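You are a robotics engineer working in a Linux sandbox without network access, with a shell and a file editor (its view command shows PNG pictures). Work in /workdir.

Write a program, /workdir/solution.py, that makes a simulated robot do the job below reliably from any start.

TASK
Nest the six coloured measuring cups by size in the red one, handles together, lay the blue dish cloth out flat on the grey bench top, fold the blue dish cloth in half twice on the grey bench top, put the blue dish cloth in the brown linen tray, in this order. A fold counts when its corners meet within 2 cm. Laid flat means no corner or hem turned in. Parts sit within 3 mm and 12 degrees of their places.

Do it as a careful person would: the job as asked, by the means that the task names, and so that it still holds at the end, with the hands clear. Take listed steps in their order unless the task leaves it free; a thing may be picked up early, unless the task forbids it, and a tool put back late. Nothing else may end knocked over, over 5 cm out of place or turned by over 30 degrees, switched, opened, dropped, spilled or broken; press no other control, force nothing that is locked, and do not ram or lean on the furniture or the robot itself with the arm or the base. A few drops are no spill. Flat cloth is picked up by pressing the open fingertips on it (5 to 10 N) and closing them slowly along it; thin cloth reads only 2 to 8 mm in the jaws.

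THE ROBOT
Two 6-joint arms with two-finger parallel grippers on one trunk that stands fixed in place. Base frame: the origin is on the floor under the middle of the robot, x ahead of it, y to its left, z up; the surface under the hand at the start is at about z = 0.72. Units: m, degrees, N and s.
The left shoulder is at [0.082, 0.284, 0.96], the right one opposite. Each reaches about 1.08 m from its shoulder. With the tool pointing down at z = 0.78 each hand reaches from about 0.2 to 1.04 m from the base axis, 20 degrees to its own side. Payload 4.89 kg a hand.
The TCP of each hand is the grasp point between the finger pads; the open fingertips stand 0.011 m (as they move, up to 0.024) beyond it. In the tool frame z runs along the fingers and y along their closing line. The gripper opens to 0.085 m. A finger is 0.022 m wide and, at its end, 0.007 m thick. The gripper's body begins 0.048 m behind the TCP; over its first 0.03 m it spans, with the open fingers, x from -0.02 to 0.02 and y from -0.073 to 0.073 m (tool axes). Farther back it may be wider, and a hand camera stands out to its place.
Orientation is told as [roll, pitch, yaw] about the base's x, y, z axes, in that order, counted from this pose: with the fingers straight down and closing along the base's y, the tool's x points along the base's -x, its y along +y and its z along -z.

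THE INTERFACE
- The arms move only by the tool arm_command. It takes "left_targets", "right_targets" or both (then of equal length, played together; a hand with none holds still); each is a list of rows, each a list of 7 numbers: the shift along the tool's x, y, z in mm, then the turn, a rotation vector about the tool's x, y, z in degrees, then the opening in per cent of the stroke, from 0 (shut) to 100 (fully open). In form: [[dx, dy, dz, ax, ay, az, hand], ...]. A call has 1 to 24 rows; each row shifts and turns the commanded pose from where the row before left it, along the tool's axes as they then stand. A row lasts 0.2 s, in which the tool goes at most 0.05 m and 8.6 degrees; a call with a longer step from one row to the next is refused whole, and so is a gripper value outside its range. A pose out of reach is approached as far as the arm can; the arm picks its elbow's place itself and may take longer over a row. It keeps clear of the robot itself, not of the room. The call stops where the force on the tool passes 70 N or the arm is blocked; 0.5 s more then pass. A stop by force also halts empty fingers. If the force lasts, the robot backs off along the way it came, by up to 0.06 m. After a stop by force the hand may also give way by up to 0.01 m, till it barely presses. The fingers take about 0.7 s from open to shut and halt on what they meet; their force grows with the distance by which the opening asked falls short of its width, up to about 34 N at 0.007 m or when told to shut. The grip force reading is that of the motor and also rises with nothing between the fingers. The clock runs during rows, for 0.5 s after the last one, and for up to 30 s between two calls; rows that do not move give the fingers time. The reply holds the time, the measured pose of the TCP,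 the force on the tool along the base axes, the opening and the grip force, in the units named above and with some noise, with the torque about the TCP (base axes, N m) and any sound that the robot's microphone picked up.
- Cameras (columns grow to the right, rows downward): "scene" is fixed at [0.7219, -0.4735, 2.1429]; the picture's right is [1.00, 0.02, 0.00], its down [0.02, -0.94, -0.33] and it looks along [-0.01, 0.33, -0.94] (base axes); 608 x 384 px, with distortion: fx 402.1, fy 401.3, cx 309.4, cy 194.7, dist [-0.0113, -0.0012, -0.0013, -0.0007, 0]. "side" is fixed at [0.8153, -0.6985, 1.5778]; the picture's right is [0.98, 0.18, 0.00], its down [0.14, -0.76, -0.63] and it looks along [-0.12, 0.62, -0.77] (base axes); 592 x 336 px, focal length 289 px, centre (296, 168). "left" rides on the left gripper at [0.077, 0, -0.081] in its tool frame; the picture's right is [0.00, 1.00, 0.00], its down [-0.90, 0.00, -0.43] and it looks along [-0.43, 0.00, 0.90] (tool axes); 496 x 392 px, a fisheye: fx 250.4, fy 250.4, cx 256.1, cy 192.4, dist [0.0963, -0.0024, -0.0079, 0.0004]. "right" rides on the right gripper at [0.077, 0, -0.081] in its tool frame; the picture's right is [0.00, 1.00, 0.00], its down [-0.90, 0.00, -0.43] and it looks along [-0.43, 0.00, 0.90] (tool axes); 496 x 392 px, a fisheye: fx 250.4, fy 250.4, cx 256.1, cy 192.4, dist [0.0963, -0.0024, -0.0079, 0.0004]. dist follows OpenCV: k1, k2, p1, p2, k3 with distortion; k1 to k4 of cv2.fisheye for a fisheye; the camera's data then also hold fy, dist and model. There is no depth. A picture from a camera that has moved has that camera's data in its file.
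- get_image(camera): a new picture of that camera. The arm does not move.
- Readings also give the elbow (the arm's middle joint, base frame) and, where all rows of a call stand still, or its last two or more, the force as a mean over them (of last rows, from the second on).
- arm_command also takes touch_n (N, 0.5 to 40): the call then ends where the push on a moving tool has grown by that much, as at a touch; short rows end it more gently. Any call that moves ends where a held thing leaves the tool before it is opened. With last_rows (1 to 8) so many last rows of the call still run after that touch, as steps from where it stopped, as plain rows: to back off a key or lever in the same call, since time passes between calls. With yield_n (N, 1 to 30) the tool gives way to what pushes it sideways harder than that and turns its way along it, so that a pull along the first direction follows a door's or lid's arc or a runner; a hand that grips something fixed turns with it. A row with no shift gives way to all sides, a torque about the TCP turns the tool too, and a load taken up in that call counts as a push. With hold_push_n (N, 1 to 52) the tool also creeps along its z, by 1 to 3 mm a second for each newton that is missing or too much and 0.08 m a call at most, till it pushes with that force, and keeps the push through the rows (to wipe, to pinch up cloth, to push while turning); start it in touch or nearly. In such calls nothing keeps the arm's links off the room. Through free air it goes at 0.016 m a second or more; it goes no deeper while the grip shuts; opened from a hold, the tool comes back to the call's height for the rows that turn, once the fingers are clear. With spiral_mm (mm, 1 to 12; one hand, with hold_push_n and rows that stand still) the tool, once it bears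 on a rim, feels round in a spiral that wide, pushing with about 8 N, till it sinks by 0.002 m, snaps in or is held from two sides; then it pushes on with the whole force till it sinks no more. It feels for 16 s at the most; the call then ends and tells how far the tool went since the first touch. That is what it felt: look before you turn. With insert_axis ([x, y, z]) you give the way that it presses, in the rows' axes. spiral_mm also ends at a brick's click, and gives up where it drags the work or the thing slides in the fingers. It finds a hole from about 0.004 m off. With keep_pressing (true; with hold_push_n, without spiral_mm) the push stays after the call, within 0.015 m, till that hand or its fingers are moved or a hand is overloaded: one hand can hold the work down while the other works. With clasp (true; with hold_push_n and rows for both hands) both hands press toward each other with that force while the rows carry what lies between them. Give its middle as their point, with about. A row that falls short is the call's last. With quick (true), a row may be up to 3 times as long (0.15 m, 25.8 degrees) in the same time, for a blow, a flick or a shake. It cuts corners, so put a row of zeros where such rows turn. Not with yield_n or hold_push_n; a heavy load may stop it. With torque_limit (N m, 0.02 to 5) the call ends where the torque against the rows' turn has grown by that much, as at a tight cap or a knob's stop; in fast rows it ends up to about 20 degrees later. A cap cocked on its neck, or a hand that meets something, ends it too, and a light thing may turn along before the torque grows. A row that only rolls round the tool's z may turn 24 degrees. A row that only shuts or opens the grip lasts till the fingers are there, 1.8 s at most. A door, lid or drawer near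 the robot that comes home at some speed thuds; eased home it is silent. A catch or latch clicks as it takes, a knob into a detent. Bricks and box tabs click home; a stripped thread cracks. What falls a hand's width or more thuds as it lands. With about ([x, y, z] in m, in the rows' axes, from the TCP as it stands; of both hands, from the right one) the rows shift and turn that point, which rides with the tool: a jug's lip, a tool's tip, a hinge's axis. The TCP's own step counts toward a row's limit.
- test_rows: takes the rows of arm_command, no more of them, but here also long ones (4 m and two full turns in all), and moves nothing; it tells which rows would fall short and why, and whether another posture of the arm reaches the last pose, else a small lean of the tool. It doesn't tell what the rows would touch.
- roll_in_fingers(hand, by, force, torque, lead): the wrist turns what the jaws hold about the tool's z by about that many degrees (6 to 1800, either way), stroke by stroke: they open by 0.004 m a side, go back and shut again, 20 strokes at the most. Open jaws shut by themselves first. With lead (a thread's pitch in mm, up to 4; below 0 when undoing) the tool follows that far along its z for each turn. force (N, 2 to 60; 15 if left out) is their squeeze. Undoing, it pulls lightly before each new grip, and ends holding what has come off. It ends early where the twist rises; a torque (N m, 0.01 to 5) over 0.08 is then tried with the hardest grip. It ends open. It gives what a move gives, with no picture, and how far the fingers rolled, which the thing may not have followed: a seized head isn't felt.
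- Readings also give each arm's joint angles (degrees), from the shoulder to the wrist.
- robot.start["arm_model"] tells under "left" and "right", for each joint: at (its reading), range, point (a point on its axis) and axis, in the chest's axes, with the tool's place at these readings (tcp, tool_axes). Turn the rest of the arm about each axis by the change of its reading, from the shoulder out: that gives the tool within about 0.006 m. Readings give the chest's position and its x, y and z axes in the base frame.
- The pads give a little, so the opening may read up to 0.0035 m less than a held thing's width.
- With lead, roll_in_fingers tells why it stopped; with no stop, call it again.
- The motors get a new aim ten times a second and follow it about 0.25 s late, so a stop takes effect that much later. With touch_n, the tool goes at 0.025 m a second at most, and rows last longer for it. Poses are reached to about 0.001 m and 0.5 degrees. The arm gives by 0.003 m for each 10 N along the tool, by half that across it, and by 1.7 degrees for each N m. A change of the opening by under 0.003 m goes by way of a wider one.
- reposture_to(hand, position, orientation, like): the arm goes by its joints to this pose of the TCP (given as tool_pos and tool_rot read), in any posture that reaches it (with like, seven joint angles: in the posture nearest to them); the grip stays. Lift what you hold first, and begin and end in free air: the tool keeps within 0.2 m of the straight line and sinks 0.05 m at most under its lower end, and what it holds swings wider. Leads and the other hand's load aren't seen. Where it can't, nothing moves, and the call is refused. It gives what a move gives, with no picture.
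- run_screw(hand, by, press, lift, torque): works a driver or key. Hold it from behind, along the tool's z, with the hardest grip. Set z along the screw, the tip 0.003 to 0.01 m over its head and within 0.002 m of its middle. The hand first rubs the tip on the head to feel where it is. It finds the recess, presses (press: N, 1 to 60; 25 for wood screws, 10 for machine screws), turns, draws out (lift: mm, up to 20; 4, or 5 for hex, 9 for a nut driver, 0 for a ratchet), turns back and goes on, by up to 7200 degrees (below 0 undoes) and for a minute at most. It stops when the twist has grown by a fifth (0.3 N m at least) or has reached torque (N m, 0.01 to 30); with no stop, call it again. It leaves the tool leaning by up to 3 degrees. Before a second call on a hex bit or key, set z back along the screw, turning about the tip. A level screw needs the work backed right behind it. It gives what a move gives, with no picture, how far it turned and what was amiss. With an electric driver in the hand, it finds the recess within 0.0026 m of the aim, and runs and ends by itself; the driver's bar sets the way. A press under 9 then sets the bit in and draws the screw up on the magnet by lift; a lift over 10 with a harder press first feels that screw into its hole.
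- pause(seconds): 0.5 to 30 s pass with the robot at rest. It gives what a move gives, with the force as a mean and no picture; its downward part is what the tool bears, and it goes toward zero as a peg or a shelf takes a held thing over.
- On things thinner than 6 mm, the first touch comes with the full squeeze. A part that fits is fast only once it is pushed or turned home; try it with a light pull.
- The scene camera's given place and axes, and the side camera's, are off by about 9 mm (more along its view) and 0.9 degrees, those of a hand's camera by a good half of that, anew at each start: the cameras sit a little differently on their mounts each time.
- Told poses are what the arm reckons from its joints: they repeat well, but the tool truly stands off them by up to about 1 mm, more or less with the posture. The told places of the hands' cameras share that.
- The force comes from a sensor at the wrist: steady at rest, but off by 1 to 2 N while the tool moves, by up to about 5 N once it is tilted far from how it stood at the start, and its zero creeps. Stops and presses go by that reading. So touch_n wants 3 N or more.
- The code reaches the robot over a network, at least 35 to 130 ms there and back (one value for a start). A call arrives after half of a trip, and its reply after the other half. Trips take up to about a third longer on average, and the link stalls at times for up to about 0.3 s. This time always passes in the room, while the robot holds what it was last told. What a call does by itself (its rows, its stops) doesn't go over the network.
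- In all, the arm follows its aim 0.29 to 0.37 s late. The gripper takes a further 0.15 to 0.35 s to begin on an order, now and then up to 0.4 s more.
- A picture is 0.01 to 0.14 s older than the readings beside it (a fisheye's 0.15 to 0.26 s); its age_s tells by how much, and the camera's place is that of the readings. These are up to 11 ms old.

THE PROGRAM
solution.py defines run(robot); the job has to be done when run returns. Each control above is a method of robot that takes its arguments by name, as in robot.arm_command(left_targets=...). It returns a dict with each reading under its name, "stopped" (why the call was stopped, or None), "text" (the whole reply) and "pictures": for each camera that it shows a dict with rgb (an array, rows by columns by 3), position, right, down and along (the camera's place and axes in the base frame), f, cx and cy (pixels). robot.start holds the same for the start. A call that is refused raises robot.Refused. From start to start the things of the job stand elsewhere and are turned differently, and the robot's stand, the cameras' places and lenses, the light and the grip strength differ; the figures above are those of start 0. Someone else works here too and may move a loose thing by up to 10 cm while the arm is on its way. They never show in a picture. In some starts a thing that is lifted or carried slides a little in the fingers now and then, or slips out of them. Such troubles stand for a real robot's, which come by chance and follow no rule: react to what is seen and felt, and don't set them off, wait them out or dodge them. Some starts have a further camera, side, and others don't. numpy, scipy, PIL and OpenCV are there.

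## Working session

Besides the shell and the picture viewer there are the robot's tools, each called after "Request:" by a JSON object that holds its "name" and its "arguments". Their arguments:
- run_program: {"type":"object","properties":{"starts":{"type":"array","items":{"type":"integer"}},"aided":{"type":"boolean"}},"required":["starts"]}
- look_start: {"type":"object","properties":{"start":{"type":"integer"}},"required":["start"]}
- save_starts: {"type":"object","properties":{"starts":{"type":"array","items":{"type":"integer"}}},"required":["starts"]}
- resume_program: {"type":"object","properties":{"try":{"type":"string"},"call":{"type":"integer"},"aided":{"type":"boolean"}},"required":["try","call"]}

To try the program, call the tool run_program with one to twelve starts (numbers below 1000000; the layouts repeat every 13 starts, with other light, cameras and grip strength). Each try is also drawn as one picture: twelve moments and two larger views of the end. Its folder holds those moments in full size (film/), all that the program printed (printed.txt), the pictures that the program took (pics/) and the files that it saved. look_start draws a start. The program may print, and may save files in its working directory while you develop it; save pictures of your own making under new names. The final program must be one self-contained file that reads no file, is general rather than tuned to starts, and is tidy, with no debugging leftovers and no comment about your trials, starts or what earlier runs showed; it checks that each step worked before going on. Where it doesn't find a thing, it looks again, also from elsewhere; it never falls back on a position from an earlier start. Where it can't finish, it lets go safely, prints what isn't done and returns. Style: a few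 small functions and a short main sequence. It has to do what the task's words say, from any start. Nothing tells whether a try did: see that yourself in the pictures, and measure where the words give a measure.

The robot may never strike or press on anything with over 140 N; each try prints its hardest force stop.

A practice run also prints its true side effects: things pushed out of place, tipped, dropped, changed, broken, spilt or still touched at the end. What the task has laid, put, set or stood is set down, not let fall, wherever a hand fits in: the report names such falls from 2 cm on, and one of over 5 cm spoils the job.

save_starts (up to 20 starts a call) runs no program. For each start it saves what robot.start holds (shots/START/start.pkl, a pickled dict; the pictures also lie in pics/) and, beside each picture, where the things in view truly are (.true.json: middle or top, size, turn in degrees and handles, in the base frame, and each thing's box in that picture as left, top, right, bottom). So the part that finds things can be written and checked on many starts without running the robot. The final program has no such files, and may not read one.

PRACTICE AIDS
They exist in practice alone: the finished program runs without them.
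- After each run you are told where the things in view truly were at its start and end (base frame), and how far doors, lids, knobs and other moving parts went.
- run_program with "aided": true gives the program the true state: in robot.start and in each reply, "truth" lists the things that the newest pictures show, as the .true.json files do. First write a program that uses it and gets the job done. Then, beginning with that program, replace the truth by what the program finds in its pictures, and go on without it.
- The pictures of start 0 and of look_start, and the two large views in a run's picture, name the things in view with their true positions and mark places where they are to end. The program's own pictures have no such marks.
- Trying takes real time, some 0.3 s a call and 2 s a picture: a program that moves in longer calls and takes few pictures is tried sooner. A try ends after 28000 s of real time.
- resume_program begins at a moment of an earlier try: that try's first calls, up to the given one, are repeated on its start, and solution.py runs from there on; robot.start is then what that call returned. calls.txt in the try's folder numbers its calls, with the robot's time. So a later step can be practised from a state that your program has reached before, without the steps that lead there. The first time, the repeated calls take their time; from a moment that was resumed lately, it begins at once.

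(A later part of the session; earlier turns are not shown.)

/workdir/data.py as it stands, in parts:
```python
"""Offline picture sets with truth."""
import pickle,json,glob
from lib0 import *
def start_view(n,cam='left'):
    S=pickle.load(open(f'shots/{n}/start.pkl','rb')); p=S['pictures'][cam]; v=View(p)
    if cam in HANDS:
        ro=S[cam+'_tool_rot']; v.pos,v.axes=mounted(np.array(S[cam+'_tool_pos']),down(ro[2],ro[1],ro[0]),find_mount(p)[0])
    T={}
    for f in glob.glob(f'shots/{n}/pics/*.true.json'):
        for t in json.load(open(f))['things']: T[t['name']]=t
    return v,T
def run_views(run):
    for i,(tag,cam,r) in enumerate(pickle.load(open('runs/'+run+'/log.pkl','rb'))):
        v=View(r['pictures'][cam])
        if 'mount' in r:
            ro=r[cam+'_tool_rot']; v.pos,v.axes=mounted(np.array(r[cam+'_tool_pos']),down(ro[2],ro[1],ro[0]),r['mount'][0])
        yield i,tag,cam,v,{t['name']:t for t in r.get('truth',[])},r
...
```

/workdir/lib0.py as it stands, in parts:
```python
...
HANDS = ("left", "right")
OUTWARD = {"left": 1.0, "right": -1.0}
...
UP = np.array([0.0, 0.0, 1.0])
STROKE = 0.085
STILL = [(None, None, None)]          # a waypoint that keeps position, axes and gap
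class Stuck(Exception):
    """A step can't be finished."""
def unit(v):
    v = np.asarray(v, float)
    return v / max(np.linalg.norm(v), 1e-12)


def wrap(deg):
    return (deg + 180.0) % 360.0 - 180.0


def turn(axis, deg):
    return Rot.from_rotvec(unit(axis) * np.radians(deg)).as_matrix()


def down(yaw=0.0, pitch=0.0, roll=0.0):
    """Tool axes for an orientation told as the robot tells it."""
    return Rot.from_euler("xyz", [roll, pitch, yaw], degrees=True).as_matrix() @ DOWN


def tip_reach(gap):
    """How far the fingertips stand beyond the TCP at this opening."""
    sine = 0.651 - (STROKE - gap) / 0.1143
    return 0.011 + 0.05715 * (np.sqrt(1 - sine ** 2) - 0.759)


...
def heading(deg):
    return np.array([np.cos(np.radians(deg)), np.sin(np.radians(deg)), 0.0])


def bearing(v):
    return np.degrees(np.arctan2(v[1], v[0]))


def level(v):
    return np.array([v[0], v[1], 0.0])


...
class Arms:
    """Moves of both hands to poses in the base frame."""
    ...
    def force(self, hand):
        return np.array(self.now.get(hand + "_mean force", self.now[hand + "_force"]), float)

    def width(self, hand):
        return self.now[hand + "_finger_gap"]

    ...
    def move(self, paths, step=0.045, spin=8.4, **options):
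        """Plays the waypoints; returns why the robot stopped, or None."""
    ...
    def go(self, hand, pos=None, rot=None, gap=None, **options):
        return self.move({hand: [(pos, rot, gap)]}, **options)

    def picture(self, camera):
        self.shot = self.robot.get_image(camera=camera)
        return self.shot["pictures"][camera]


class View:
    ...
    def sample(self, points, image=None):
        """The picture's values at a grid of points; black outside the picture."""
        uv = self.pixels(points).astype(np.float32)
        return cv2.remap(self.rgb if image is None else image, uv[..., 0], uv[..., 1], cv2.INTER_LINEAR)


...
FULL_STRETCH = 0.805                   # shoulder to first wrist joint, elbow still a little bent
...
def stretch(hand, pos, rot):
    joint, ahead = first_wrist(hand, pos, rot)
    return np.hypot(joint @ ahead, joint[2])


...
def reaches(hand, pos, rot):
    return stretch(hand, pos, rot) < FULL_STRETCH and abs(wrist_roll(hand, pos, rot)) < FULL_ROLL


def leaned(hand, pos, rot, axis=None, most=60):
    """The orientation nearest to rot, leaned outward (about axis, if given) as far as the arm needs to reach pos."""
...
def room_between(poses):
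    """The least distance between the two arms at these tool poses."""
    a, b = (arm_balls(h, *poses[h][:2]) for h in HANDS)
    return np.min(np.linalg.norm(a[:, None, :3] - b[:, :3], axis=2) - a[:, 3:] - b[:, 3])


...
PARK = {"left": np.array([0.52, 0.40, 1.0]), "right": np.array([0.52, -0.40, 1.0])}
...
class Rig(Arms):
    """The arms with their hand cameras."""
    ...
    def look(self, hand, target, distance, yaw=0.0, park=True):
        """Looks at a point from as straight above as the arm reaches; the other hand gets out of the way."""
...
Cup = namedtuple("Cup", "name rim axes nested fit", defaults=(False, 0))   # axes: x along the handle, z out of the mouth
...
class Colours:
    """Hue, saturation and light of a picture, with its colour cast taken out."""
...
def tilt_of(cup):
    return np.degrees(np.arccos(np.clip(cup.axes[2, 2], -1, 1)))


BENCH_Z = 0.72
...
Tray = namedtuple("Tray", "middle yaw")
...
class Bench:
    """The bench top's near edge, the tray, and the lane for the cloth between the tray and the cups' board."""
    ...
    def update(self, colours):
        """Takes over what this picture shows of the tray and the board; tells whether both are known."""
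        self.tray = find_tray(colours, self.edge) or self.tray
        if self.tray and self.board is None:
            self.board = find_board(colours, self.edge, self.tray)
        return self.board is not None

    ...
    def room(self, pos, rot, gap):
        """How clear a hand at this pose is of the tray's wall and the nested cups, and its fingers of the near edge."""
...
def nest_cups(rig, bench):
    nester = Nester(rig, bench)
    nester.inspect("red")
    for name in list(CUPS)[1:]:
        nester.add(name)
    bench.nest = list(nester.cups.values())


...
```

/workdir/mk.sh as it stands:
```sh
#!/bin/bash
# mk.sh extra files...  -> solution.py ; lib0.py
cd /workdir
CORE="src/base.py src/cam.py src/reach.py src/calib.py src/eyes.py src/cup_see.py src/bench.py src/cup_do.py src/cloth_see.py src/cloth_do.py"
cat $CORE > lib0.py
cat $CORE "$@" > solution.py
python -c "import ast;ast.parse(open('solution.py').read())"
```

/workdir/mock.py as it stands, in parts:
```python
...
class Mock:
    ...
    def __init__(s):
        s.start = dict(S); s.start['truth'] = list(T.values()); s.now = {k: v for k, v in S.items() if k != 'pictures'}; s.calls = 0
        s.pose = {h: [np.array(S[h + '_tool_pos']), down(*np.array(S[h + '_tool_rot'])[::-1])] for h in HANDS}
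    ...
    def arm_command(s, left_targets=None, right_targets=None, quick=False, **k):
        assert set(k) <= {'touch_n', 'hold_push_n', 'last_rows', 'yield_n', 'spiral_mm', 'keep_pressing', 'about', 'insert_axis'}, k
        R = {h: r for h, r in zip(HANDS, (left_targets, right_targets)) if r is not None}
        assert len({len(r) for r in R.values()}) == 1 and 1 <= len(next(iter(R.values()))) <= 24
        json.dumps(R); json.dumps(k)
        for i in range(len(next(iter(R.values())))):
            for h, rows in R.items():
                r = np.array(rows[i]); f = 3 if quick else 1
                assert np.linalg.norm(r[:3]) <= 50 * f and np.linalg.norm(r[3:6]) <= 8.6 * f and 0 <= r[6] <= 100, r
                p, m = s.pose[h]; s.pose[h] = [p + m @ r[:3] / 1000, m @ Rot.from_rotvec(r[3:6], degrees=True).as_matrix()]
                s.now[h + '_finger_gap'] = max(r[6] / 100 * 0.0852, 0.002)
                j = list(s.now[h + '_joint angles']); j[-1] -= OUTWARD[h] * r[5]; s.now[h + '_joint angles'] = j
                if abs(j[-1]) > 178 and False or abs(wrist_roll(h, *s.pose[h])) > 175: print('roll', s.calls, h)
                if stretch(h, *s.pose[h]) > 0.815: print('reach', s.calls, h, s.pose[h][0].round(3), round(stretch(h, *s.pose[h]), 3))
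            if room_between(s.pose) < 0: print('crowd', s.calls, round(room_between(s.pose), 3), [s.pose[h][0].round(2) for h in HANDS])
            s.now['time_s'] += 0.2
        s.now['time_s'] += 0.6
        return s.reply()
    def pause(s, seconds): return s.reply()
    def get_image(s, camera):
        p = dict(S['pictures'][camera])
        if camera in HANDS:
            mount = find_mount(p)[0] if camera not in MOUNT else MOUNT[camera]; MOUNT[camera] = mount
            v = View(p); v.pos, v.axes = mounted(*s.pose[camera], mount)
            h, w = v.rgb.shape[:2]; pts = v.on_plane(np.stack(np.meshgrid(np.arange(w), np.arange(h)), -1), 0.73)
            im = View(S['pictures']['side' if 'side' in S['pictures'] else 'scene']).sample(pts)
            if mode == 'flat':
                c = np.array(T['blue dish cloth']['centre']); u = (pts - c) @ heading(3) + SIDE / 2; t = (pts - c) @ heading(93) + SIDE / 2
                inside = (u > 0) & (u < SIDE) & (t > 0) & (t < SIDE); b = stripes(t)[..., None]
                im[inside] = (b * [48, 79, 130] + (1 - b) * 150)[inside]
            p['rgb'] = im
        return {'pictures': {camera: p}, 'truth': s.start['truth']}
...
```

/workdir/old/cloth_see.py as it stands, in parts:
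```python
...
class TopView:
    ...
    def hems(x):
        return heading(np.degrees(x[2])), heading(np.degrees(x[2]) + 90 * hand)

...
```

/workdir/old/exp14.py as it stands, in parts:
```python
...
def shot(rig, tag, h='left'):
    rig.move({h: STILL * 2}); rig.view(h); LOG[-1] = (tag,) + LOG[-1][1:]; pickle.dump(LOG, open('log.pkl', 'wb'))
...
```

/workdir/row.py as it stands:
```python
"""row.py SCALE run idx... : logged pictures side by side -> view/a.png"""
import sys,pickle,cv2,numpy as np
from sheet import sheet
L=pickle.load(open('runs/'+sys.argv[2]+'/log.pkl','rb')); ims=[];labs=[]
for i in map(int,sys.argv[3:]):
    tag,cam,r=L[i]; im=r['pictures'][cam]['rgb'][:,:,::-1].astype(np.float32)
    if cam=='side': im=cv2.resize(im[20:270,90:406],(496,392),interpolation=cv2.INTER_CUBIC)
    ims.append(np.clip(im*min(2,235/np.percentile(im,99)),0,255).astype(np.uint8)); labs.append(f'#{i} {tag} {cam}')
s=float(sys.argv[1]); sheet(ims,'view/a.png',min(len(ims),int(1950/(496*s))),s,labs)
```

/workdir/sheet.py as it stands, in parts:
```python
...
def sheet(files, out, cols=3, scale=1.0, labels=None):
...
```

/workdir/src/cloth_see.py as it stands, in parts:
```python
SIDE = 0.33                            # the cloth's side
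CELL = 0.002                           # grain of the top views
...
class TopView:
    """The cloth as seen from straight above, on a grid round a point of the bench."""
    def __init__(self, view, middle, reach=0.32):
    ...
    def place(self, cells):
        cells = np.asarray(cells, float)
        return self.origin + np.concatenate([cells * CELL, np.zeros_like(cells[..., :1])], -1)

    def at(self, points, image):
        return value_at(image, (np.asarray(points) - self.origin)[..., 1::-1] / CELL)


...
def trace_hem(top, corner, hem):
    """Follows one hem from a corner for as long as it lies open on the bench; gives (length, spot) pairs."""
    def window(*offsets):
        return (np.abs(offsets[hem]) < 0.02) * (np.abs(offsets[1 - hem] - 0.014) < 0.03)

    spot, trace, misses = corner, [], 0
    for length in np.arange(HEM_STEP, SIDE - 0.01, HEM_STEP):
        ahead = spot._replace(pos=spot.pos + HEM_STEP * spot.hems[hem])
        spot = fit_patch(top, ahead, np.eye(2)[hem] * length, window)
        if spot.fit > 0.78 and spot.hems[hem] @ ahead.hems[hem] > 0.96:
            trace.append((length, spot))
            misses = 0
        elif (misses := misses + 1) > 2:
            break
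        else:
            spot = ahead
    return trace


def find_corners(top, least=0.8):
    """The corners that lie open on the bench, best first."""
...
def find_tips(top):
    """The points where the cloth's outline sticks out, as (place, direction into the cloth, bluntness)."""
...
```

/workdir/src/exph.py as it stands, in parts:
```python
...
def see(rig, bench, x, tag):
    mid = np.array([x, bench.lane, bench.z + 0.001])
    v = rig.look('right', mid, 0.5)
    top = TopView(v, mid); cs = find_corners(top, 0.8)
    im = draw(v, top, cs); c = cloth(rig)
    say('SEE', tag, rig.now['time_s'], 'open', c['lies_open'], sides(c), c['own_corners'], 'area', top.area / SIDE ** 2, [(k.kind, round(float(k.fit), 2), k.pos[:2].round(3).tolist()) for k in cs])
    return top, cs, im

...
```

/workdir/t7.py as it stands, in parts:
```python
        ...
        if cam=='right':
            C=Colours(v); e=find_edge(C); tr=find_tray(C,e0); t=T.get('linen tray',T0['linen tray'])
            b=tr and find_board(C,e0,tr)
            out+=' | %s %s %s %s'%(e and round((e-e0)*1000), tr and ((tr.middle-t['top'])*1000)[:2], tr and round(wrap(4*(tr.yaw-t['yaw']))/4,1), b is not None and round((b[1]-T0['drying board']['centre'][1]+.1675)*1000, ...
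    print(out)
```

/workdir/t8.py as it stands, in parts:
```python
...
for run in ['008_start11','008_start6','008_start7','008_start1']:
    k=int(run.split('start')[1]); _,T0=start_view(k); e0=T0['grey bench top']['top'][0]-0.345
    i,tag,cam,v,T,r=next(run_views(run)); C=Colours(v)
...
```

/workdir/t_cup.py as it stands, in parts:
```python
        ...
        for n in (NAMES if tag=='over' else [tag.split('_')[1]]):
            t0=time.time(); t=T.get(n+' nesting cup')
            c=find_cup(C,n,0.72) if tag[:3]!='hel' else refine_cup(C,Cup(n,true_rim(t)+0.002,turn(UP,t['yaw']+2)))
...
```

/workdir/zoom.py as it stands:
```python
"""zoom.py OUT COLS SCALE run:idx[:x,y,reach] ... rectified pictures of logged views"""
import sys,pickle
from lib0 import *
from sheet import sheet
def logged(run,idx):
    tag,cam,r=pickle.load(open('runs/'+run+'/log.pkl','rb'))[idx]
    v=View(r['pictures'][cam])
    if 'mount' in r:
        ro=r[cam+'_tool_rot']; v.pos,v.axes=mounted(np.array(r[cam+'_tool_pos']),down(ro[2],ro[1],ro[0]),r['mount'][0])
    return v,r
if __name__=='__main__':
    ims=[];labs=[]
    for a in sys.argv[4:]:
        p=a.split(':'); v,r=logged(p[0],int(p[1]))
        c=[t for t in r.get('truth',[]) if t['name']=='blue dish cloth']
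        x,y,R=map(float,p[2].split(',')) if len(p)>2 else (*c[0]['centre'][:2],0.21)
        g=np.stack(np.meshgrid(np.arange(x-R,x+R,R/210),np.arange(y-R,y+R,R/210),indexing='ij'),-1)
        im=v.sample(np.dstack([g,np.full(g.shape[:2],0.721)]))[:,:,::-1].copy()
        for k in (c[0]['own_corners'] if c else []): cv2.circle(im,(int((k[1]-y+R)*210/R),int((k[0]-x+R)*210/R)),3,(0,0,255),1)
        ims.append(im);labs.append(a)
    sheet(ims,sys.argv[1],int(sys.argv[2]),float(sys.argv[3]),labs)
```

View /workdir/view/a.png

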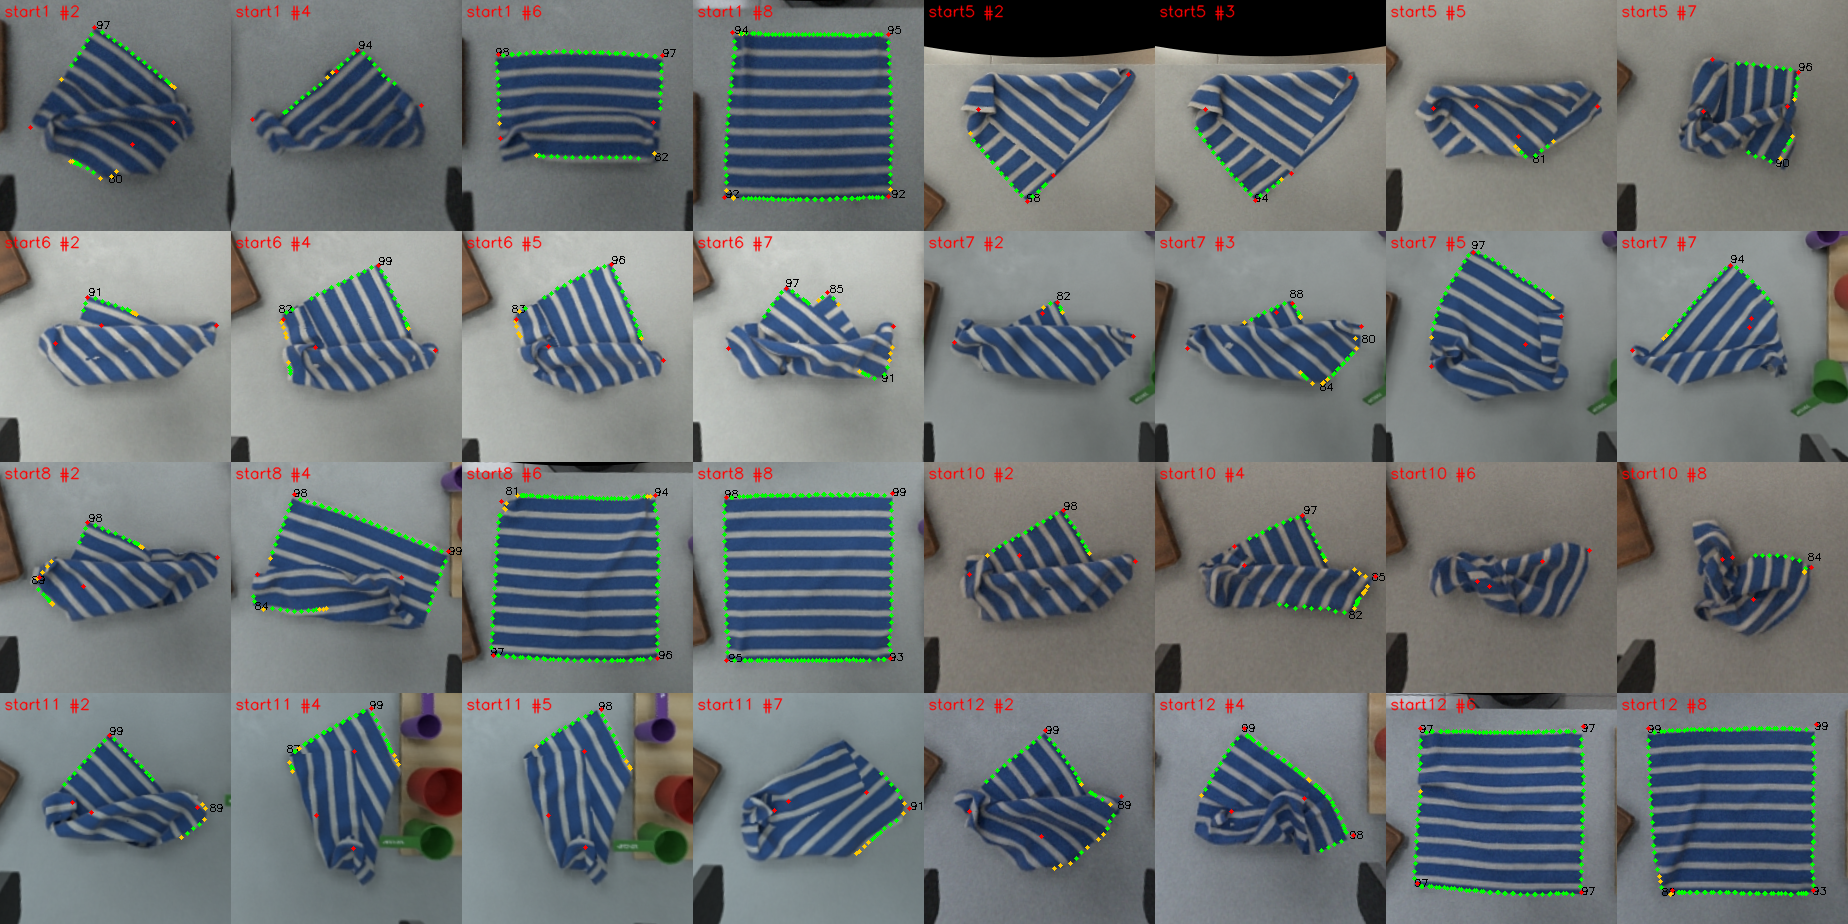

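```bash
cd /workdir; sed -i 's/if spot.fit > 0.78 and/if spot.fit > 0.84 and/' src/cloth_see.py
python - <<'E'
s=open('/workdir/src/cloth_see.py').read()
s+='''

def see_cloth(rig, bench, aim):
    """A top view of the cloth, from over the place where it is expected or else from over where it shows."""
    detours = [bench.at(bench.edge + 0.2), bench.tray.middle, bench.at(bench.edge + 0.45), bench.cups]
    for _ in range(8):
        aim = level(aim) + (BENCH_Z + 0.001) * UP
        view = rig.look("right", aim - [0.02, 0, 0], 0.5)
        top = TopView(view, aim)
        if top.area > 0.06 * SIDE ** 2:
            middle = (top.body.min(axis=0) + top.body.max(axis=0)) / 2
            if np.linalg.norm(middle - aim) < 0.09:
                bench.update(Colours(view))
                return top
            aim = middle
        elif detours:
            aim = detours.pop(0)
    raise Stuck("the cloth is nowhere in sight")
'''
open('/workdir/src/cloth_see.py','w').write(s)
E
cat > src/cloth_do.py <<'E'


# A pinch: where the fingers meet, the way from the outer to the inner finger, the gap to start from and, for a
# pinch that closes along a hem, the way that the cloth lies. A hold is two pinches with the cloth's length between.
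Grip = namedtuple("Grip", "pos inward gap body")
Hold = namedtuple("Hold", "grips length worth")
ALONG, OUT, IN = 0, 1, -1              # two hands close along their line, or across it with the cameras out or in
CORNER_GAP, HEM_GAP = 0.05, 0.044


def tip_pose(place, rot, gap):
    """The TCP's position with the fingertips' lowest edge at a place."""
    return place + 0.011 * abs(rot[2, 0]) * UP - tip_reach(gap) * rot[:, 2]


def reached(hand, place, rot, gap):
    """The waypoint that has the fingertips at a place, leaning forward as far as the arm needs."""
    for angle in range(0, 61, 2):
        tilted = turn([0, 1, 0], -angle) @ rot
        if stretch(hand, tip_pose(place, tilted, gap), tilted) < FULL_STRETCH:
            break
    return tip_pose(place, tilted, gap), tilted, gap


def pair(middle, yaw, span, facing, lean=0.0, gap=0.0):
    """A waypoint for each hand, with the fingertips that far apart on a line across the heading yaw."""
    ahead, side = heading(yaw), heading(yaw + 90)
    splay = np.clip((0.22 - span) * 155, 0, 18) * abs(facing)
    return {h: reached(h, middle + OUTWARD[h] * span / 2 * side,
                       turn(side, -lean) @ turn(ahead, -OUTWARD[h] * splay) @ down(yaw - 90 * OUTWARD[h] * facing), gap)
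            for h in HANDS}


def swing(start, yaw, end, span, facing, lean=0.0, gap=0.0):
    """The waypoints that take a pair from start, where it is turned by yaw, to end, where it is square to the bench."""
    return [pair(start + (end - start) * t, yaw * (1 - t), span, facing, lean * t * t, gap)
            for t in np.linspace(0, 1, 3 + int(abs(yaw) / 12))]


def together(points, hands=HANDS):
    return {h: [p[h] for p in points] for h in hands}


def holding(rig):
    return [h for h in HANDS if rig.gap[h] < 0.001 and rig.width(h) > 0.0006]


def carry(rig, points, step, hands=HANDS):
    """Takes the cloth through these waypoints; tells whether the hands still have it."""
    return not rig.move(together(points, hands), step=step) and holding(rig) == list(hands)


def let_go(rig):
    """Opens the fingers and takes both hands up."""
    rig.move({h: [(None, None, HEM_GAP), *STILL, (rig.pos(h) + 0.09 * UP, None, None)] for h in HANDS}, step=0.03)


def corner_grip(corner, hem):
    along, body = corner.hems[hem], corner.hems[1 - hem]
    return Grip(corner.pos + (0.006 + CORNER_GAP) * along + 0.008 * body, along, CORNER_GAP, body)


def edge_grip(place, inward):
    return Grip(place + 0.029 * inward, inward, HEM_GAP, None)


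def start_of(grip):
    """Where a pinch begins: a corner is drawn in towards the inner finger, which stays in place."""
    return grip.pos - grip.inward * grip.gap / 2 * (grip.body is not None)


def corner_holds(corners):
    """Holds on two corners that are the ends of one hem."""
    for (a, b), hem in itertools.product(itertools.combinations(corners, 2), (0, 1)):
        way, span = unit(b.pos - a.pos), np.linalg.norm(b.pos - a.pos)
        if (0.27 < span < SIDE + 0.015 and min(a.hems[hem] @ way, -b.hems[hem] @ way) > 0.8 and b.fit > 0.88
                and a.hems[1 - hem] @ b.hems[1 - hem] > 0.5 and (a.kind == b.kind) == (hem == 0)):
            yield Hold((corner_grip(a, hem), corner_grip(b, hem)), 0.235, 4 + 2 * (a.fit + b.fit))


def hem_holds(top, corners):
    """Holds on a corner and on a place farther along one of its hems."""
    for corner, hem in itertools.product(corners, (0, 1)):
        first = edge_grip(corner.pos + 0.014 * corner.hems[hem], corner.hems[1 - hem])
        for length, spot in trace_hem(top, corner, hem):
            if length > 0.125:
                yield Hold((first, edge_grip(spot.pos, spot.hems[1 - hem])), min(length - 0.014, 0.28),
                           1.2 + 6 * length + 12 * min(corner.fit - 0.95, 0))


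def tip_holds(top, corners):
    """Holds on two places where the outline sticks out."""
    tips = [(edge_grip(place, inward), 1.05 - bluntness) for place, inward, bluntness in find_tips(top)]
    tips += [(edge_grip(c.pos, unit(c.hems.sum(axis=0))), c.fit) for c in corners]
    for (a, first), (b, second) in itertools.combinations(tips, 2):
        span = np.linalg.norm(a.pos - b.pos)
        if span > 0.11:
            yield Hold((a, b), 0.28, (first + second) / 2 + 2 * min(span, 0.24) - 3 * max(span - SIDE, 0))


def pinch_axes(hand, grip, yaw, bench):
    """The tool axes near a yaw with which a hand can make this pinch, the most upright first."""
    rot = down(yaw + wrap(2 * (bearing(grip.inward) + 90 - yaw)) / 2)
    for lean in (0, 8, -8, 16, -16, 24, -24):
        tilted = turn(grip.inward, lean) @ rot
        pos = tip_pose(start_of(grip), tilted, grip.gap)
        if reaches(hand, pos + 0.04 * UP, tilted) and bench.room(pos, tilted, grip.gap) > 0:
            yield abs(lean), (pos, tilted, grip.gap)


def plan_pinches(grips, yaw, facing, bench):
    """The poses from which both hands make their pinches, or None if they can't."""
    options = [list(pinch_axes(h, grips[h], yaw - 60 * OUTWARD[h] * facing, bench)) for h in HANDS]
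    for left, right in sorted(itertools.product(*options), key=lambda both: both[0][0] + both[1][0]):
        poses = {"left": left[1], "right": right[1]}
        if room_between(poses) > 0.004:
            return poses


Plan = namedtuple("Plan", "grips poses middle yaw span facing length away")


def choose_plan(holds, bench, failed):
    """The most promising hold that the arms can take; pinches near those that failed come last."""
    ways = []
    for hold in holds:
        for left, right in itertools.permutations(hold.grips):
            yaw = wrap(bearing(left.pos - right.pos) - 90)
            away = left.body is None or left.body @ heading(yaw) < 0
            again = sum(np.linalg.norm(grip.pos - place) < 0.02 for grip in hold.grips for place in failed)
            if abs(yaw) < 110:
                ways.append((hold.worth + 0.4 * away - abs(yaw) / 900 - 0.5 * again, hold, left, right, yaw, away))
    for _, hold, left, right, yaw, away in sorted(ways, key=lambda way: -way[0]):
        grips, facing = {"left": left, "right": right}, OUT if left.body is None else ALONG
        middle, span = (left.pos + right.pos) / 2, min(np.linalg.norm(left.pos - right.pos), hold.length)
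        poses = plan_pinches(grips, yaw, facing, bench)
        if poses and all(room_between(lifted) > 0 and all(reaches(h, *lifted[h][:2]) for h in HANDS)
                         for lifted in swing(middle + 0.18 * UP, yaw, bench.at(middle[0], 0.3), span, facing)):
            return Plan(grips, poses, middle, yaw, span, facing, hold.length, away)


def come_down(rig, poses):
    """Brings the open fingertips from above to just over these poses."""
    high = {h: (pos + 0.12 * UP, leaned(h, pos + 0.12 * UP, rot), gap) for h, (pos, rot, gap) in poses.items()}
    rig.move(together([high, *[{h: (pos + z * UP, rot, gap) for h, (pos, rot, gap) in poses.items()} for z in (0.04, 0.006)]], poses))


def pinch(rig, shifts):
    """Presses the open fingertips on the cloth and closes them, shifting each hand that far; tells whether all caught it."""
    rig.move({h: STILL * 3 + [(rig.pos(h) + shift * np.clip((i - 1) / 8, 0, 1), None, rig.gap[h] * max(1 - i / 8, 0))
                              for i in range(1, 10)] + STILL * 2 for h, shift in shifts.items()}, hold_push_n=7)
    say('pinch', {h: (rig.width(h), round(rig.pos(h)[2], 4)) for h in shifts}, rig.now['time_s'], rig.now['stopped'])
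    return holding(rig) == list(shifts)


def turn_in(rig, middle, yaw, facing, gap):
    """Takes both hands high over a place, and turns them there like a pair with that yaw."""
    over = middle + 0.2 * UP
    rig.move(together(swing(over, yaw, over + 0.05 * UP, 0.3, facing, gap=gap)[::-1]))


def pull_taut(rig, span, most):
    """Parts the hands until the cloth between them is taut; gives their distance."""
    if span < most - 0.005:
        before = rig.pos("left")[1] - rig.pos("right")[1]
        stopped = rig.move({h: [(rig.pos(h) + [0, OUTWARD[h] * (most - span) / 2, 0], None, None)] for h in HANDS},
                           step=0.003, touch_n=3)
        span += rig.pos("left")[1] - rig.pos("right")[1] - before - 0.012 * bool(stopped)
        say('taut', span, stopped)
    return span


def spread_open(rig):
    """Opens the pinches while pressing lightly, so that the outer fingers smooth the corners out."""
    rig.move({h: STILL * 2 + [(rig.pos(h) + [0, OUTWARD[h] * CORNER_GAP / 2 * min((i - 1) / 6, 1), 0], None,
                               CORNER_GAP * min(i / 6, 1)) for i in range(1, 8)] for h in HANDS}, hold_push_n=3)
    rig.move({h: [(rig.pos(h) + 0.09 * UP, None, None)] for h in HANDS})


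def laying_path(plan, edge):
    """The x and height of the hands on the way from where the cloth hangs free to where it lies."""
    if plan.facing != ALONG:
        return [(edge + 0.08, 0.42), (edge - 0.05, 0.42), (edge - 0.05, 0.25), (edge + 0.12, 0.13), (edge + 0.39, 0.02)]
    if plan.away:
        far = max(edge + 0.335, 0.84)
        return [(edge + 0.05, 0.37), (edge - 0.04, 0.36), (edge - 0.04, 0.27), (edge + 0.12, 0.19), (far - 0.06, 0.05), (far, 0.006)]
    near = max(edge + 0.03, 0.5)
    return [(near + 0.38, 0.37), (near + 0.38, 0.34), (near + 0.08, 0.08), (near, 0.006)]


def haul(rig, bench):
    """Lets the cloth hang from the hand that has it, draws it out along the lane and lets it go."""
    for _ in range(3):
        if hands := holding(rig):
            rig.move({h: [(rig.pos(h) + 0.1 * UP, None, None)] + ([] if h in hands else [(PARK[h], down(), HEM_GAP)]) for h in HANDS})
            span = np.linalg.norm(rig.pos("left") - rig.pos("right")) * (len(hands) - 1)
            path = ((0.06, 0.46), (0.2, 0.2), (0.46, 0.02))
            if carry(rig, [pair(bench.at(bench.edge + x, height), 0, span, OUT) for x, height in path], 0.04, hands):
                break
    let_go(rig)


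def lay(rig, bench, plan):
    """Spans the pinched cloth between the hands, lets it hang and lays it along the lane; tells whether they kept it."""
    path = [bench.at(*point) for point in laying_path(plan, bench.edge)]
    up = {h: (rig.pos(h) + 0.06 * UP, None, None) for h in HANDS}
    if not carry(rig, [up, *swing(plan.middle + 0.18 * UP, plan.yaw, path[0], plan.span - 0.01, plan.facing)], 0.04):
        return False
    span = pull_taut(rig, plan.span - 0.01, plan.length)
    return holding(rig) == list(HANDS) and carry(rig, [pair(point, 0, span, plan.facing) for point in path[1:]], 0.035)


def flat_corners(top, corners):
    """The four corners, in their order round the cloth, if it lies flat; else None."""
    if len(corners) == 4 and corners[3].fit > 0.9 and top.area > 0.95 * SIDE ** 2:
        middle = np.mean([corner.pos for corner in corners], axis=0)
        ring = sorted(corners, key=lambda corner: bearing(corner.pos - middle))
        if all(np.linalg.norm(a.pos - b.pos) > SIDE - 0.012 for a, b in zip(ring, ring[1:] + ring)):
            return ring


def lay_flat(rig, bench):
    """Hangs and lays the cloth, by ever better holds, till it lies flat; gives its corners."""
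    failed = []
    for _ in range(10):
        top = see_cloth(rig, bench, bench.at(bench.edge + 0.22))
        corners = find_corners(top)
        if ring := flat_corners(top, corners):
            shown(top, corners, None, 'flat')
            return ring
        plan = choose_plan([*corner_holds(corners), *hem_holds(top, corners), *tip_holds(top, corners)], bench, failed)
        shown(top, corners, plan, 'p')
        if plan is None:
            break
        turn_in(rig, plan.middle, plan.yaw, plan.facing, HEM_GAP)
        come_down(rig, plan.poses)
        if not pinch(rig, {h: grip.pos - start_of(grip) for h, grip in plan.grips.items()}):
            failed += [grip.pos for h, grip in plan.grips.items() if h not in holding(rig)]
            let_go(rig)
        elif not lay(rig, bench, plan):
            haul(rig, bench)
        elif plan.facing == ALONG:
            spread_open(rig)
        else:
            let_go(rig)
    raise Stuck("the cloth isn't laid flat")
E
cat > src/dbg.py <<'E'

import pickle, time
LOG = []
def say(*a):
    with open('out.txt', 'a') as f:
        print(*[np.round(x, 4).tolist() if isinstance(x, (np.ndarray, float)) else x for x in a], file=f)
def cloth(arms):
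    for th in getattr(arms, 'shot', arms.now).get('truth', []):
        if th['name'] == 'blue dish cloth':
            return th
def thing(arms, name):
    for th in getattr(arms, 'shot', {}).get('truth', []) + arms.robot.start.get('truth', []):
        if th['name'] == name:
            return th
def keep(entry):
    LOG.append(entry)
    with open('log.pkl', 'ab') as f:
        pickle.dump(entry, f)
def snap(arms, cam, tag):
    if cam not in HANDS and cam not in arms.robot.start['pictures']: return
    arms.picture(cam)
    keep((tag, cam, {**arms.now, **arms.shot}))
    c = cloth(arms)
    say('pic', len(LOG) - 1, tag, cam, arms.now['time_s'], c and (c['own_corners'], c['lies_open'], c['top_z']))
    return c
_move = Arms.move
def _checked(self, paths, **k):
    s = _move(self, paths, **k)
    for h, path in paths.items():
        goal = [p for p, _, _ in path if p is not None]
        if 'touch_n' not in k and (s or (goal and 'hold_push_n' not in k and np.linalg.norm(goal[-1] - self.pos(h)) > 0.012)):
            say('!!SHORT', h, self.now['time_s'], np.array(goal[-1] if goal else [0]), self.pos(h), s, self.width(h), self.force(h))
    return s
Arms.move = _checked
NPIC = [0]
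def sides(c):
    oc = np.array(c['own_corners'])
    return (np.linalg.norm(oc - np.roll(oc, 1, 0), axis=1) * 1000).round().astype(int).tolist()
def gaps(c):
    c = np.array(c['own_corners']); return sorted(int(round(1000 * np.linalg.norm(c[i] - c[j]))) for i, j in itertools.combinations(range(4), 2))
def shown(top, corners, plan, tag, points=()):
    rig = RIG[0]; im = RIG[1].sample(top.points)[:, :, ::-1].astype(np.float32)
    im = np.clip(im * min(2.2, 225 / np.percentile(im, 98)), 0, 255).astype(np.uint8)
    px = lambda q: tuple(int(round(a)) for a in ((q - top.origin)[1::-1] / CELL))
    for k in corners:
        cv2.putText(im, '%d' % (k.fit * 100), px(k.pos), 0, 0.38, (0, 0, 0), 1)
    c = cloth(rig)
    for k in (c['own_corners'] if c else []): cv2.circle(im, px(np.array(k)), 2, (0, 0, 255), -1)
    for h, g in (plan.grips if plan else {}).items():
        s = start_of(g); cv2.line(im, px(s - g.inward * g.gap / 2), px(s + g.inward * g.gap / 2), (0, 255, 255) if h == 'left' else (0, 128, 255), 2)
    for p in points: cv2.circle(im, px(p), 2, (0, 255, 0), -1)
    cv2.imwrite('top_%02d_%s.png' % (NPIC[0], tag), im[20:-20, 20:-20])
    say('SEE', NPIC[0], '#%d' % (len(LOG) - 1), tag, 't', rig.now['time_s'], 'area %.3f' % (top.area / SIDE ** 2), [int(k.fit * 100) for k in corners],
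        c and ('open', c['lies_open'], sides(c) if tag in ('p', 'flat') else gaps(c), c['top_z']),
        plan and 'plan facing %d yaw %d span %.3f/%.3f away %d' % (plan.facing, plan.yaw, plan.span, plan.length, plan.away))
    NPIC[0] += 1
RIG = []
_view = Rig.view
def _logged(self, hand):
    v = _view(self, hand)
    RIG[:] = [self, v]
    keep(('view', hand, {**self.now, **self.shot, 'mount': self.mount[hand]}))
    return v
Rig.view = _logged
def report(rig, colours, name, cup):
    t = [t for t in rig.shot.get('truth', []) if t['name'] == name + ' nesting cup']
    line = ['cup', len(LOG) - 1, name]
    if cup:
        line += ['fit %.2f tilt %.0f' % (cup.fit, tilt_of(cup)), cup.rim.round(3), '%.0f' % bearing(cup.axes[:, 0])]
        if t:
            t = t[0]; p = np.array(t['centre']) - (t['size'][0] - t['size'][1]) / 2 * heading(t['yaw']) + 0.028 * UP
            line += ['err', ((cup.rim - p) * 1000).round(1), '%.1f' % wrap(bearing(cup.axes[:, 0]) - t['yaw']), t['tilt']]
    say(*line)
def told(rig, bench):
    b, tr, bo = (thing(rig, n) for n in ('grey bench top', 'linen tray', 'drying board'))
    say('BENCH', bench.edge, bench.lane, bench.tray.middle, bench.tray.yaw, bench.board,
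        b and tr and bo and ('err', round(bench.edge - b['top'][0] + 0.345, 3), (bench.tray.middle - tr['top']).round(3).tolist(), round(bench.board[1] - bo['centre'][1] + 0.125, 3)))
def fresh(robot):
    """For resumed tries."""
    robot.start = {**robot.start, **robot.pause(seconds=0.5)}
    rig = Rig.__new__(Rig); Arms.__init__(rig, robot)
    rig.mount = {h: (np.zeros(6), 9) for h in HANDS}
    rig.move({h: [(PARK[h], down(), STROKE)] + STILL * 2 for h in HANDS})
    for h in HANDS: rig.view(h)
    robot.start['pictures'] = {}
    return rig
def fake_nest(rig, bench):
    bench.nest = [Cup('red', bench.board + [0.03, 0.047, 0.088], turn(UP, 90))]
E
cat > loadlog.py <<'E'
import pickle
def load(run):
    out=[]
    with open((run if '/' in run else 'runs/'+run)+'/log.pkl','rb') as f:
        while True:
            try: e=pickle.load(f)
            except EOFError: return out
            if isinstance(e,list): return e
            out.append(e)
E
sed -i "s|pickle.load(open('runs/'+run+'/log.pkl','rb'))|load(run)|; s|^import pickle,json,glob|import pickle,json,glob\nfrom loadlog import load|" data.py
sed -i "s|pickle.load(open('runs/'+sys.argv\[2\]+'/log.pkl','rb'))|load(sys.argv[2])|; s|^from sheet import sheet|from sheet import sheet\nfrom loadlog import load|" row.py
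sed -i "s|pickle.load(open('runs/'+run+'/log.pkl','rb'))|load(run)|; s|^from sheet import sheet|from sheet import sheet\nfrom loadlog import load|" zoom.py
cat > src/expA.py <<'E'
def run(robot):
    rig = Rig(robot); bench = Bench(rig); told(rig, bench)
    try:
        if robot.start.get('mock'): fake_nest(rig, bench)
        else: nest_cups(rig, bench)
        say('NESTED', rig.now['time_s'])
        lay_flat(rig, bench)
    except Stuck as e:
        print(e)
E
sed -i "s|s.start = dict(S);|s.start = dict(S, mock=True);|" mock.py
./mk.sh src/dbg.py src/expA.py; time python mock.py 1; cat /tmp/mock/out.txt | cut -c1-200 | head -12
cat > t10.py <<'E'
from data import *
import sys,os,time
from sheet import sheet
ims=[];labs=[]
for run in sys.argv[1:]:
    k=int(run.split('start')[1]); _,T0=start_view(k%13)
    b=Bench.__new__(Bench); b.edge=T0['grey bench top']['top'][0]-0.345; b.tray=Tray(np.array(T0['linen tray']['top']),wrap(4*T0['linen tray']['yaw'])/4)
    b.board=np.array([*(np.array(T0['drying board']['centre'][:2])-[0,0.125]),0.72]); b.nest=[Cup('red', b.board + [0.03, 0.047, 0.088], turn(UP, 90))]
    for i,tag,cam,v,T,r in run_views(run):
        if cam!='right' or tag!='view': continue
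        c=np.array(T['blue dish cloth']['centre']); c[2]=0.721
        t0=time.time(); top=TopView(v,c); cs=find_corners(top)
        plan=choose_plan([*corner_holds(cs), *hem_holds(top, cs), *tip_holds(top, cs)], b, []); t1=time.time()
        im=v.sample(top.points)[:,:,::-1].copy()
        px=lambda q: tuple(int(round(a)) for a in ((q-top.origin)[1::-1]/CELL))
        for h, g in (plan.grips if plan else {}).items():
            s = start_of(g); cv2.line(im, px(s - g.inward * g.gap / 2), px(s + g.inward * g.gap / 2), (0, 255, 255) if h == 'left' else (0, 128, 255), 2)
        ims.append(im[45:-45,45:-45]);labs.append('%s#%d %s %.1fs'%(run[9:],i,plan and '%d %d %s'%(plan.yaw,plan.away,[int(np.degrees(np.arccos(-p[1][2,2]))+.5) for p in plan.poses.values()]),t1-t0))
sheet(ims,'view/a.png',10,0.82,labs)
E
python t10.py 008_start{1,5,6,7,8,10,11,12}
```

```text
Traceback (most recent call last):
  File "/workdir/mock.py", line 56, in <module>
    m = Mock(); runpy.run_path('/workdir/solution.py')['run'](m); print('calls', m.calls, 'time', round(m.now['time_s']))
                ~~~~~~~~~~~~~~~~~~~~~~~~~~~~~~~~~~~~~~~~~~~~~^^^
  File "/workdir/solution.py", line 1434, in run
    rig = Rig(robot); bench = Bench(rig); told(rig, bench)
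                              ~~~~~^^^^^
  File "/workdir/solution.py", line 614, in __init__
    raise Stuck("the bench, its board and the tray can't be made out")
<run_path>.Stuck: the bench, its board and the tray can't be made out

real	0m1.602s
user	0m1.997s
sys	0m0.139s
cat: /tmp/mock/out.txt: No such file or directory
/workdir/t10.py:18: RuntimeWarning: invalid value encountered in arccos
  ims.append(im[45:-45,45:-45]);labs.append('%s#%d %s %.1fs'%(run[9:],i,plan and '%d %d %s'%(plan.yaw,plan.away,[int(np.degrees(np.arccos(-p[1][2,2]))+.5) for p in plan.poses.values()]),t1-t0))
Traceback (most recent call last):
  File "/workdir/t10.py", line 18, in <module>
    ims.append(im[45:-45,45:-45]);labs.append('%s#%d %s %.1fs'%(run[9:],i,plan and '%d %d %s'%(plan.yaw,plan.away,[int(np.degrees(np.arccos(-p[1][2,2]))+.5) for p in plan.poses.values()]),t1-t0))
                                                                                                                   ~~~^^^^^^^^^^^^^^^^^^^^^^^^^^^^^^^^^^^^^^
ValueError: cannot convert float NaN to integer
```

View /workdir/view/a.png

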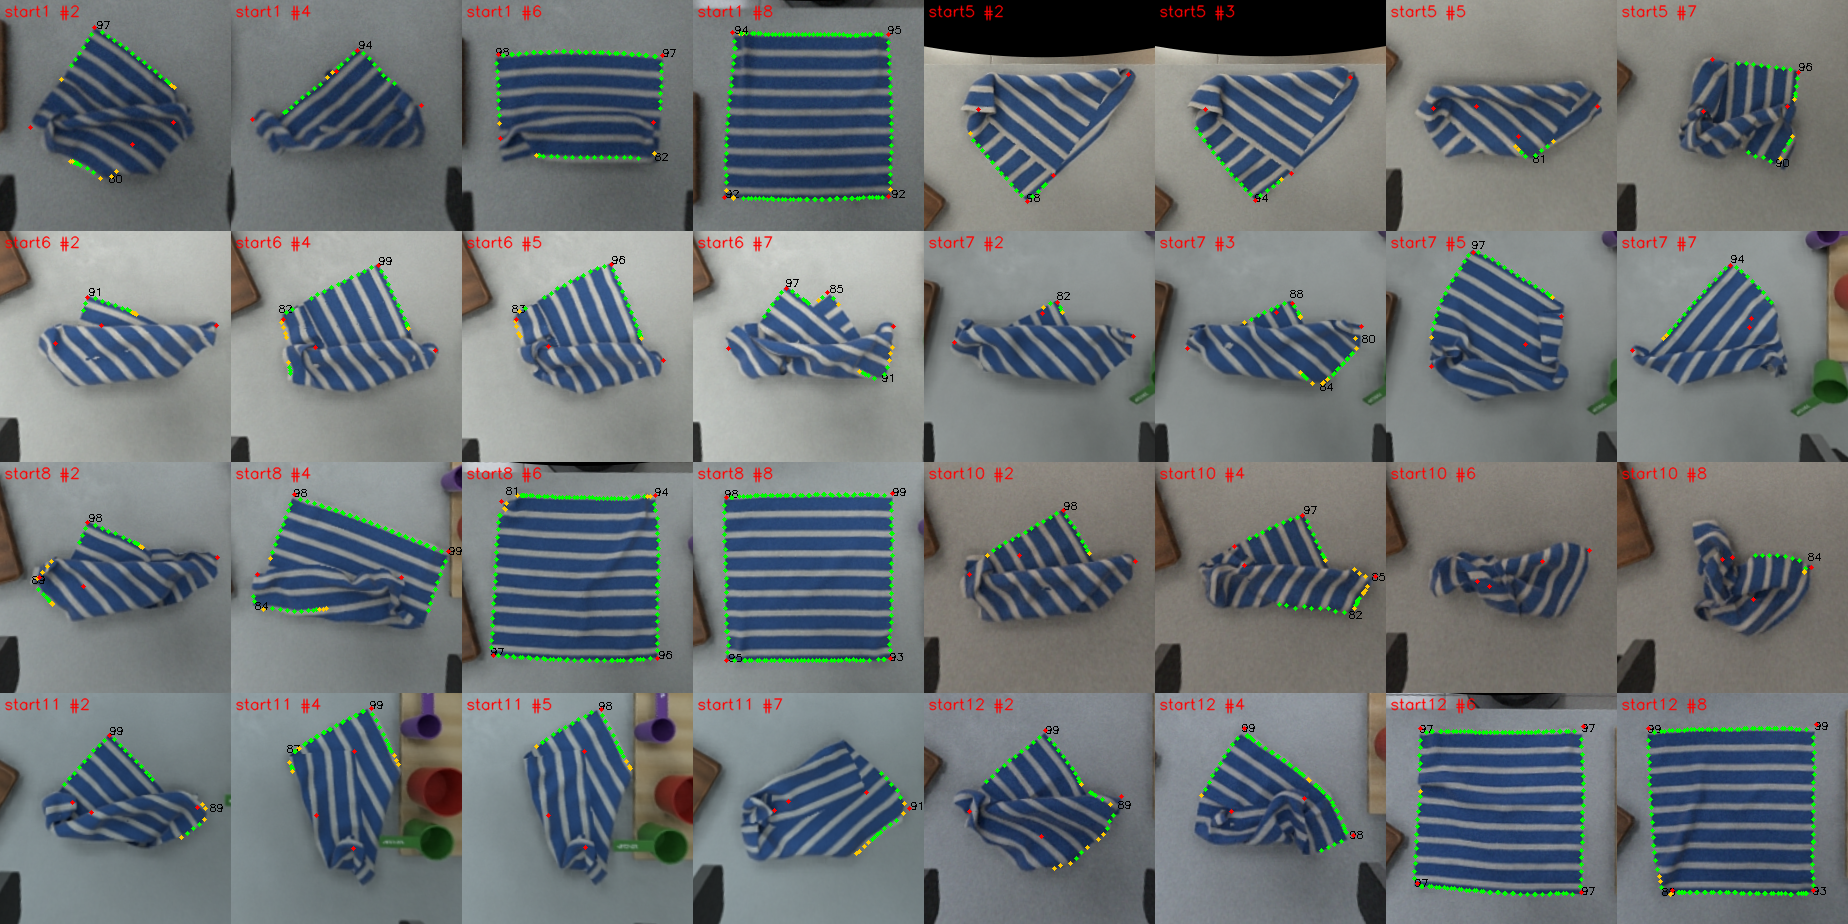

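```bash
cd /workdir; sed -i 's/np.arccos(-p\[1\]\[2,2\])/np.arccos(min(1,-p[1][2,2]))/' t10.py
cat >> src/dbg.py <<'E'
def true_bench(rig):
    b = Bench.__new__(Bench); top, tr, bo = (thing(rig, n) for n in ('grey bench top', 'linen tray', 'drying board'))
    b.edge = top['top'][0] - 0.345; b.tray = Tray(np.array(tr['top']), wrap(4 * tr['yaw']) / 4)
    b.board = np.array([bo['centre'][0], bo['centre'][1] - 0.125, 0.72]); fake_nest(rig, b)
    return b
E
cat > src/expA.py <<'E'
def run(robot):
    rig = Rig(robot); bench = true_bench(rig) if robot.start.get('mock') else Bench(rig); told(rig, bench)
    try:
        if not robot.start.get('mock'): nest_cups(rig, bench)
        say('NESTED', rig.now['time_s'])
        lay_flat(rig, bench)
    except Stuck as e:
        print(e)
E
./mk.sh src/dbg.py src/expA.py; time python mock.py 1; cat /tmp/mock/out.txt | cut -c1-200 | head -12
rm view/a.png; python t10.py 008_start{1,5,6,7,8,10,11,12}
```

```text
the cloth isn't laid flat
calls 100 time 353
BENCH 0.444 -0.0695 [0.718, -0.419, 0.725] 0.0 [0.644, 0.17, 0.72] ('err', 0.0, [0.0, 0.0, 0.0], np.float64(0.0))
NESTED 0.0
SEE 0 #1 p t 3.6 area 0.166 [] ('open', 0.22, [180, 95, 74, 192], 0.794) plan facing 1 yaw -41 span 0.182/0.280 away 1
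pinch {'left': (0.002, np.float64(0.7514)), 'right': (0.002, np.float64(0.7493))} 15.6 None
taut 0.28 None
SEE 1 #3 p t 39.0 area 0.166 [] ('open', 0.22, [180, 95, 74, 192], 0.794) plan facing 1 yaw -41 span 0.182/0.280 away 1
pinch {'left': (0.002, np.float64(0.7514)), 'right': (0.002, np.float64(0.7493))} 51.0 None
taut 0.28 None
SEE 2 #5 p t 74.4 area 0.166 [] ('open', 0.22, [180, 95, 74, 192], 0.794) plan facing 1 yaw -41 span 0.182/0.280 away 1
pinch {'left': (0.002, np.float64(0.7514)), 'right': (0.002, np.float64(0.7493))} 86.4 None
taut 0.28 None
SEE 3 #7 p t 109.8 area 0.166 [] ('open', 0.22, [180, 95, 74, 192], 0.794) plan facing 1 yaw -41 span 0.182/0.280 away 1
real	0m4.880s
user	0m6.338s
sys	0m0.233s
```

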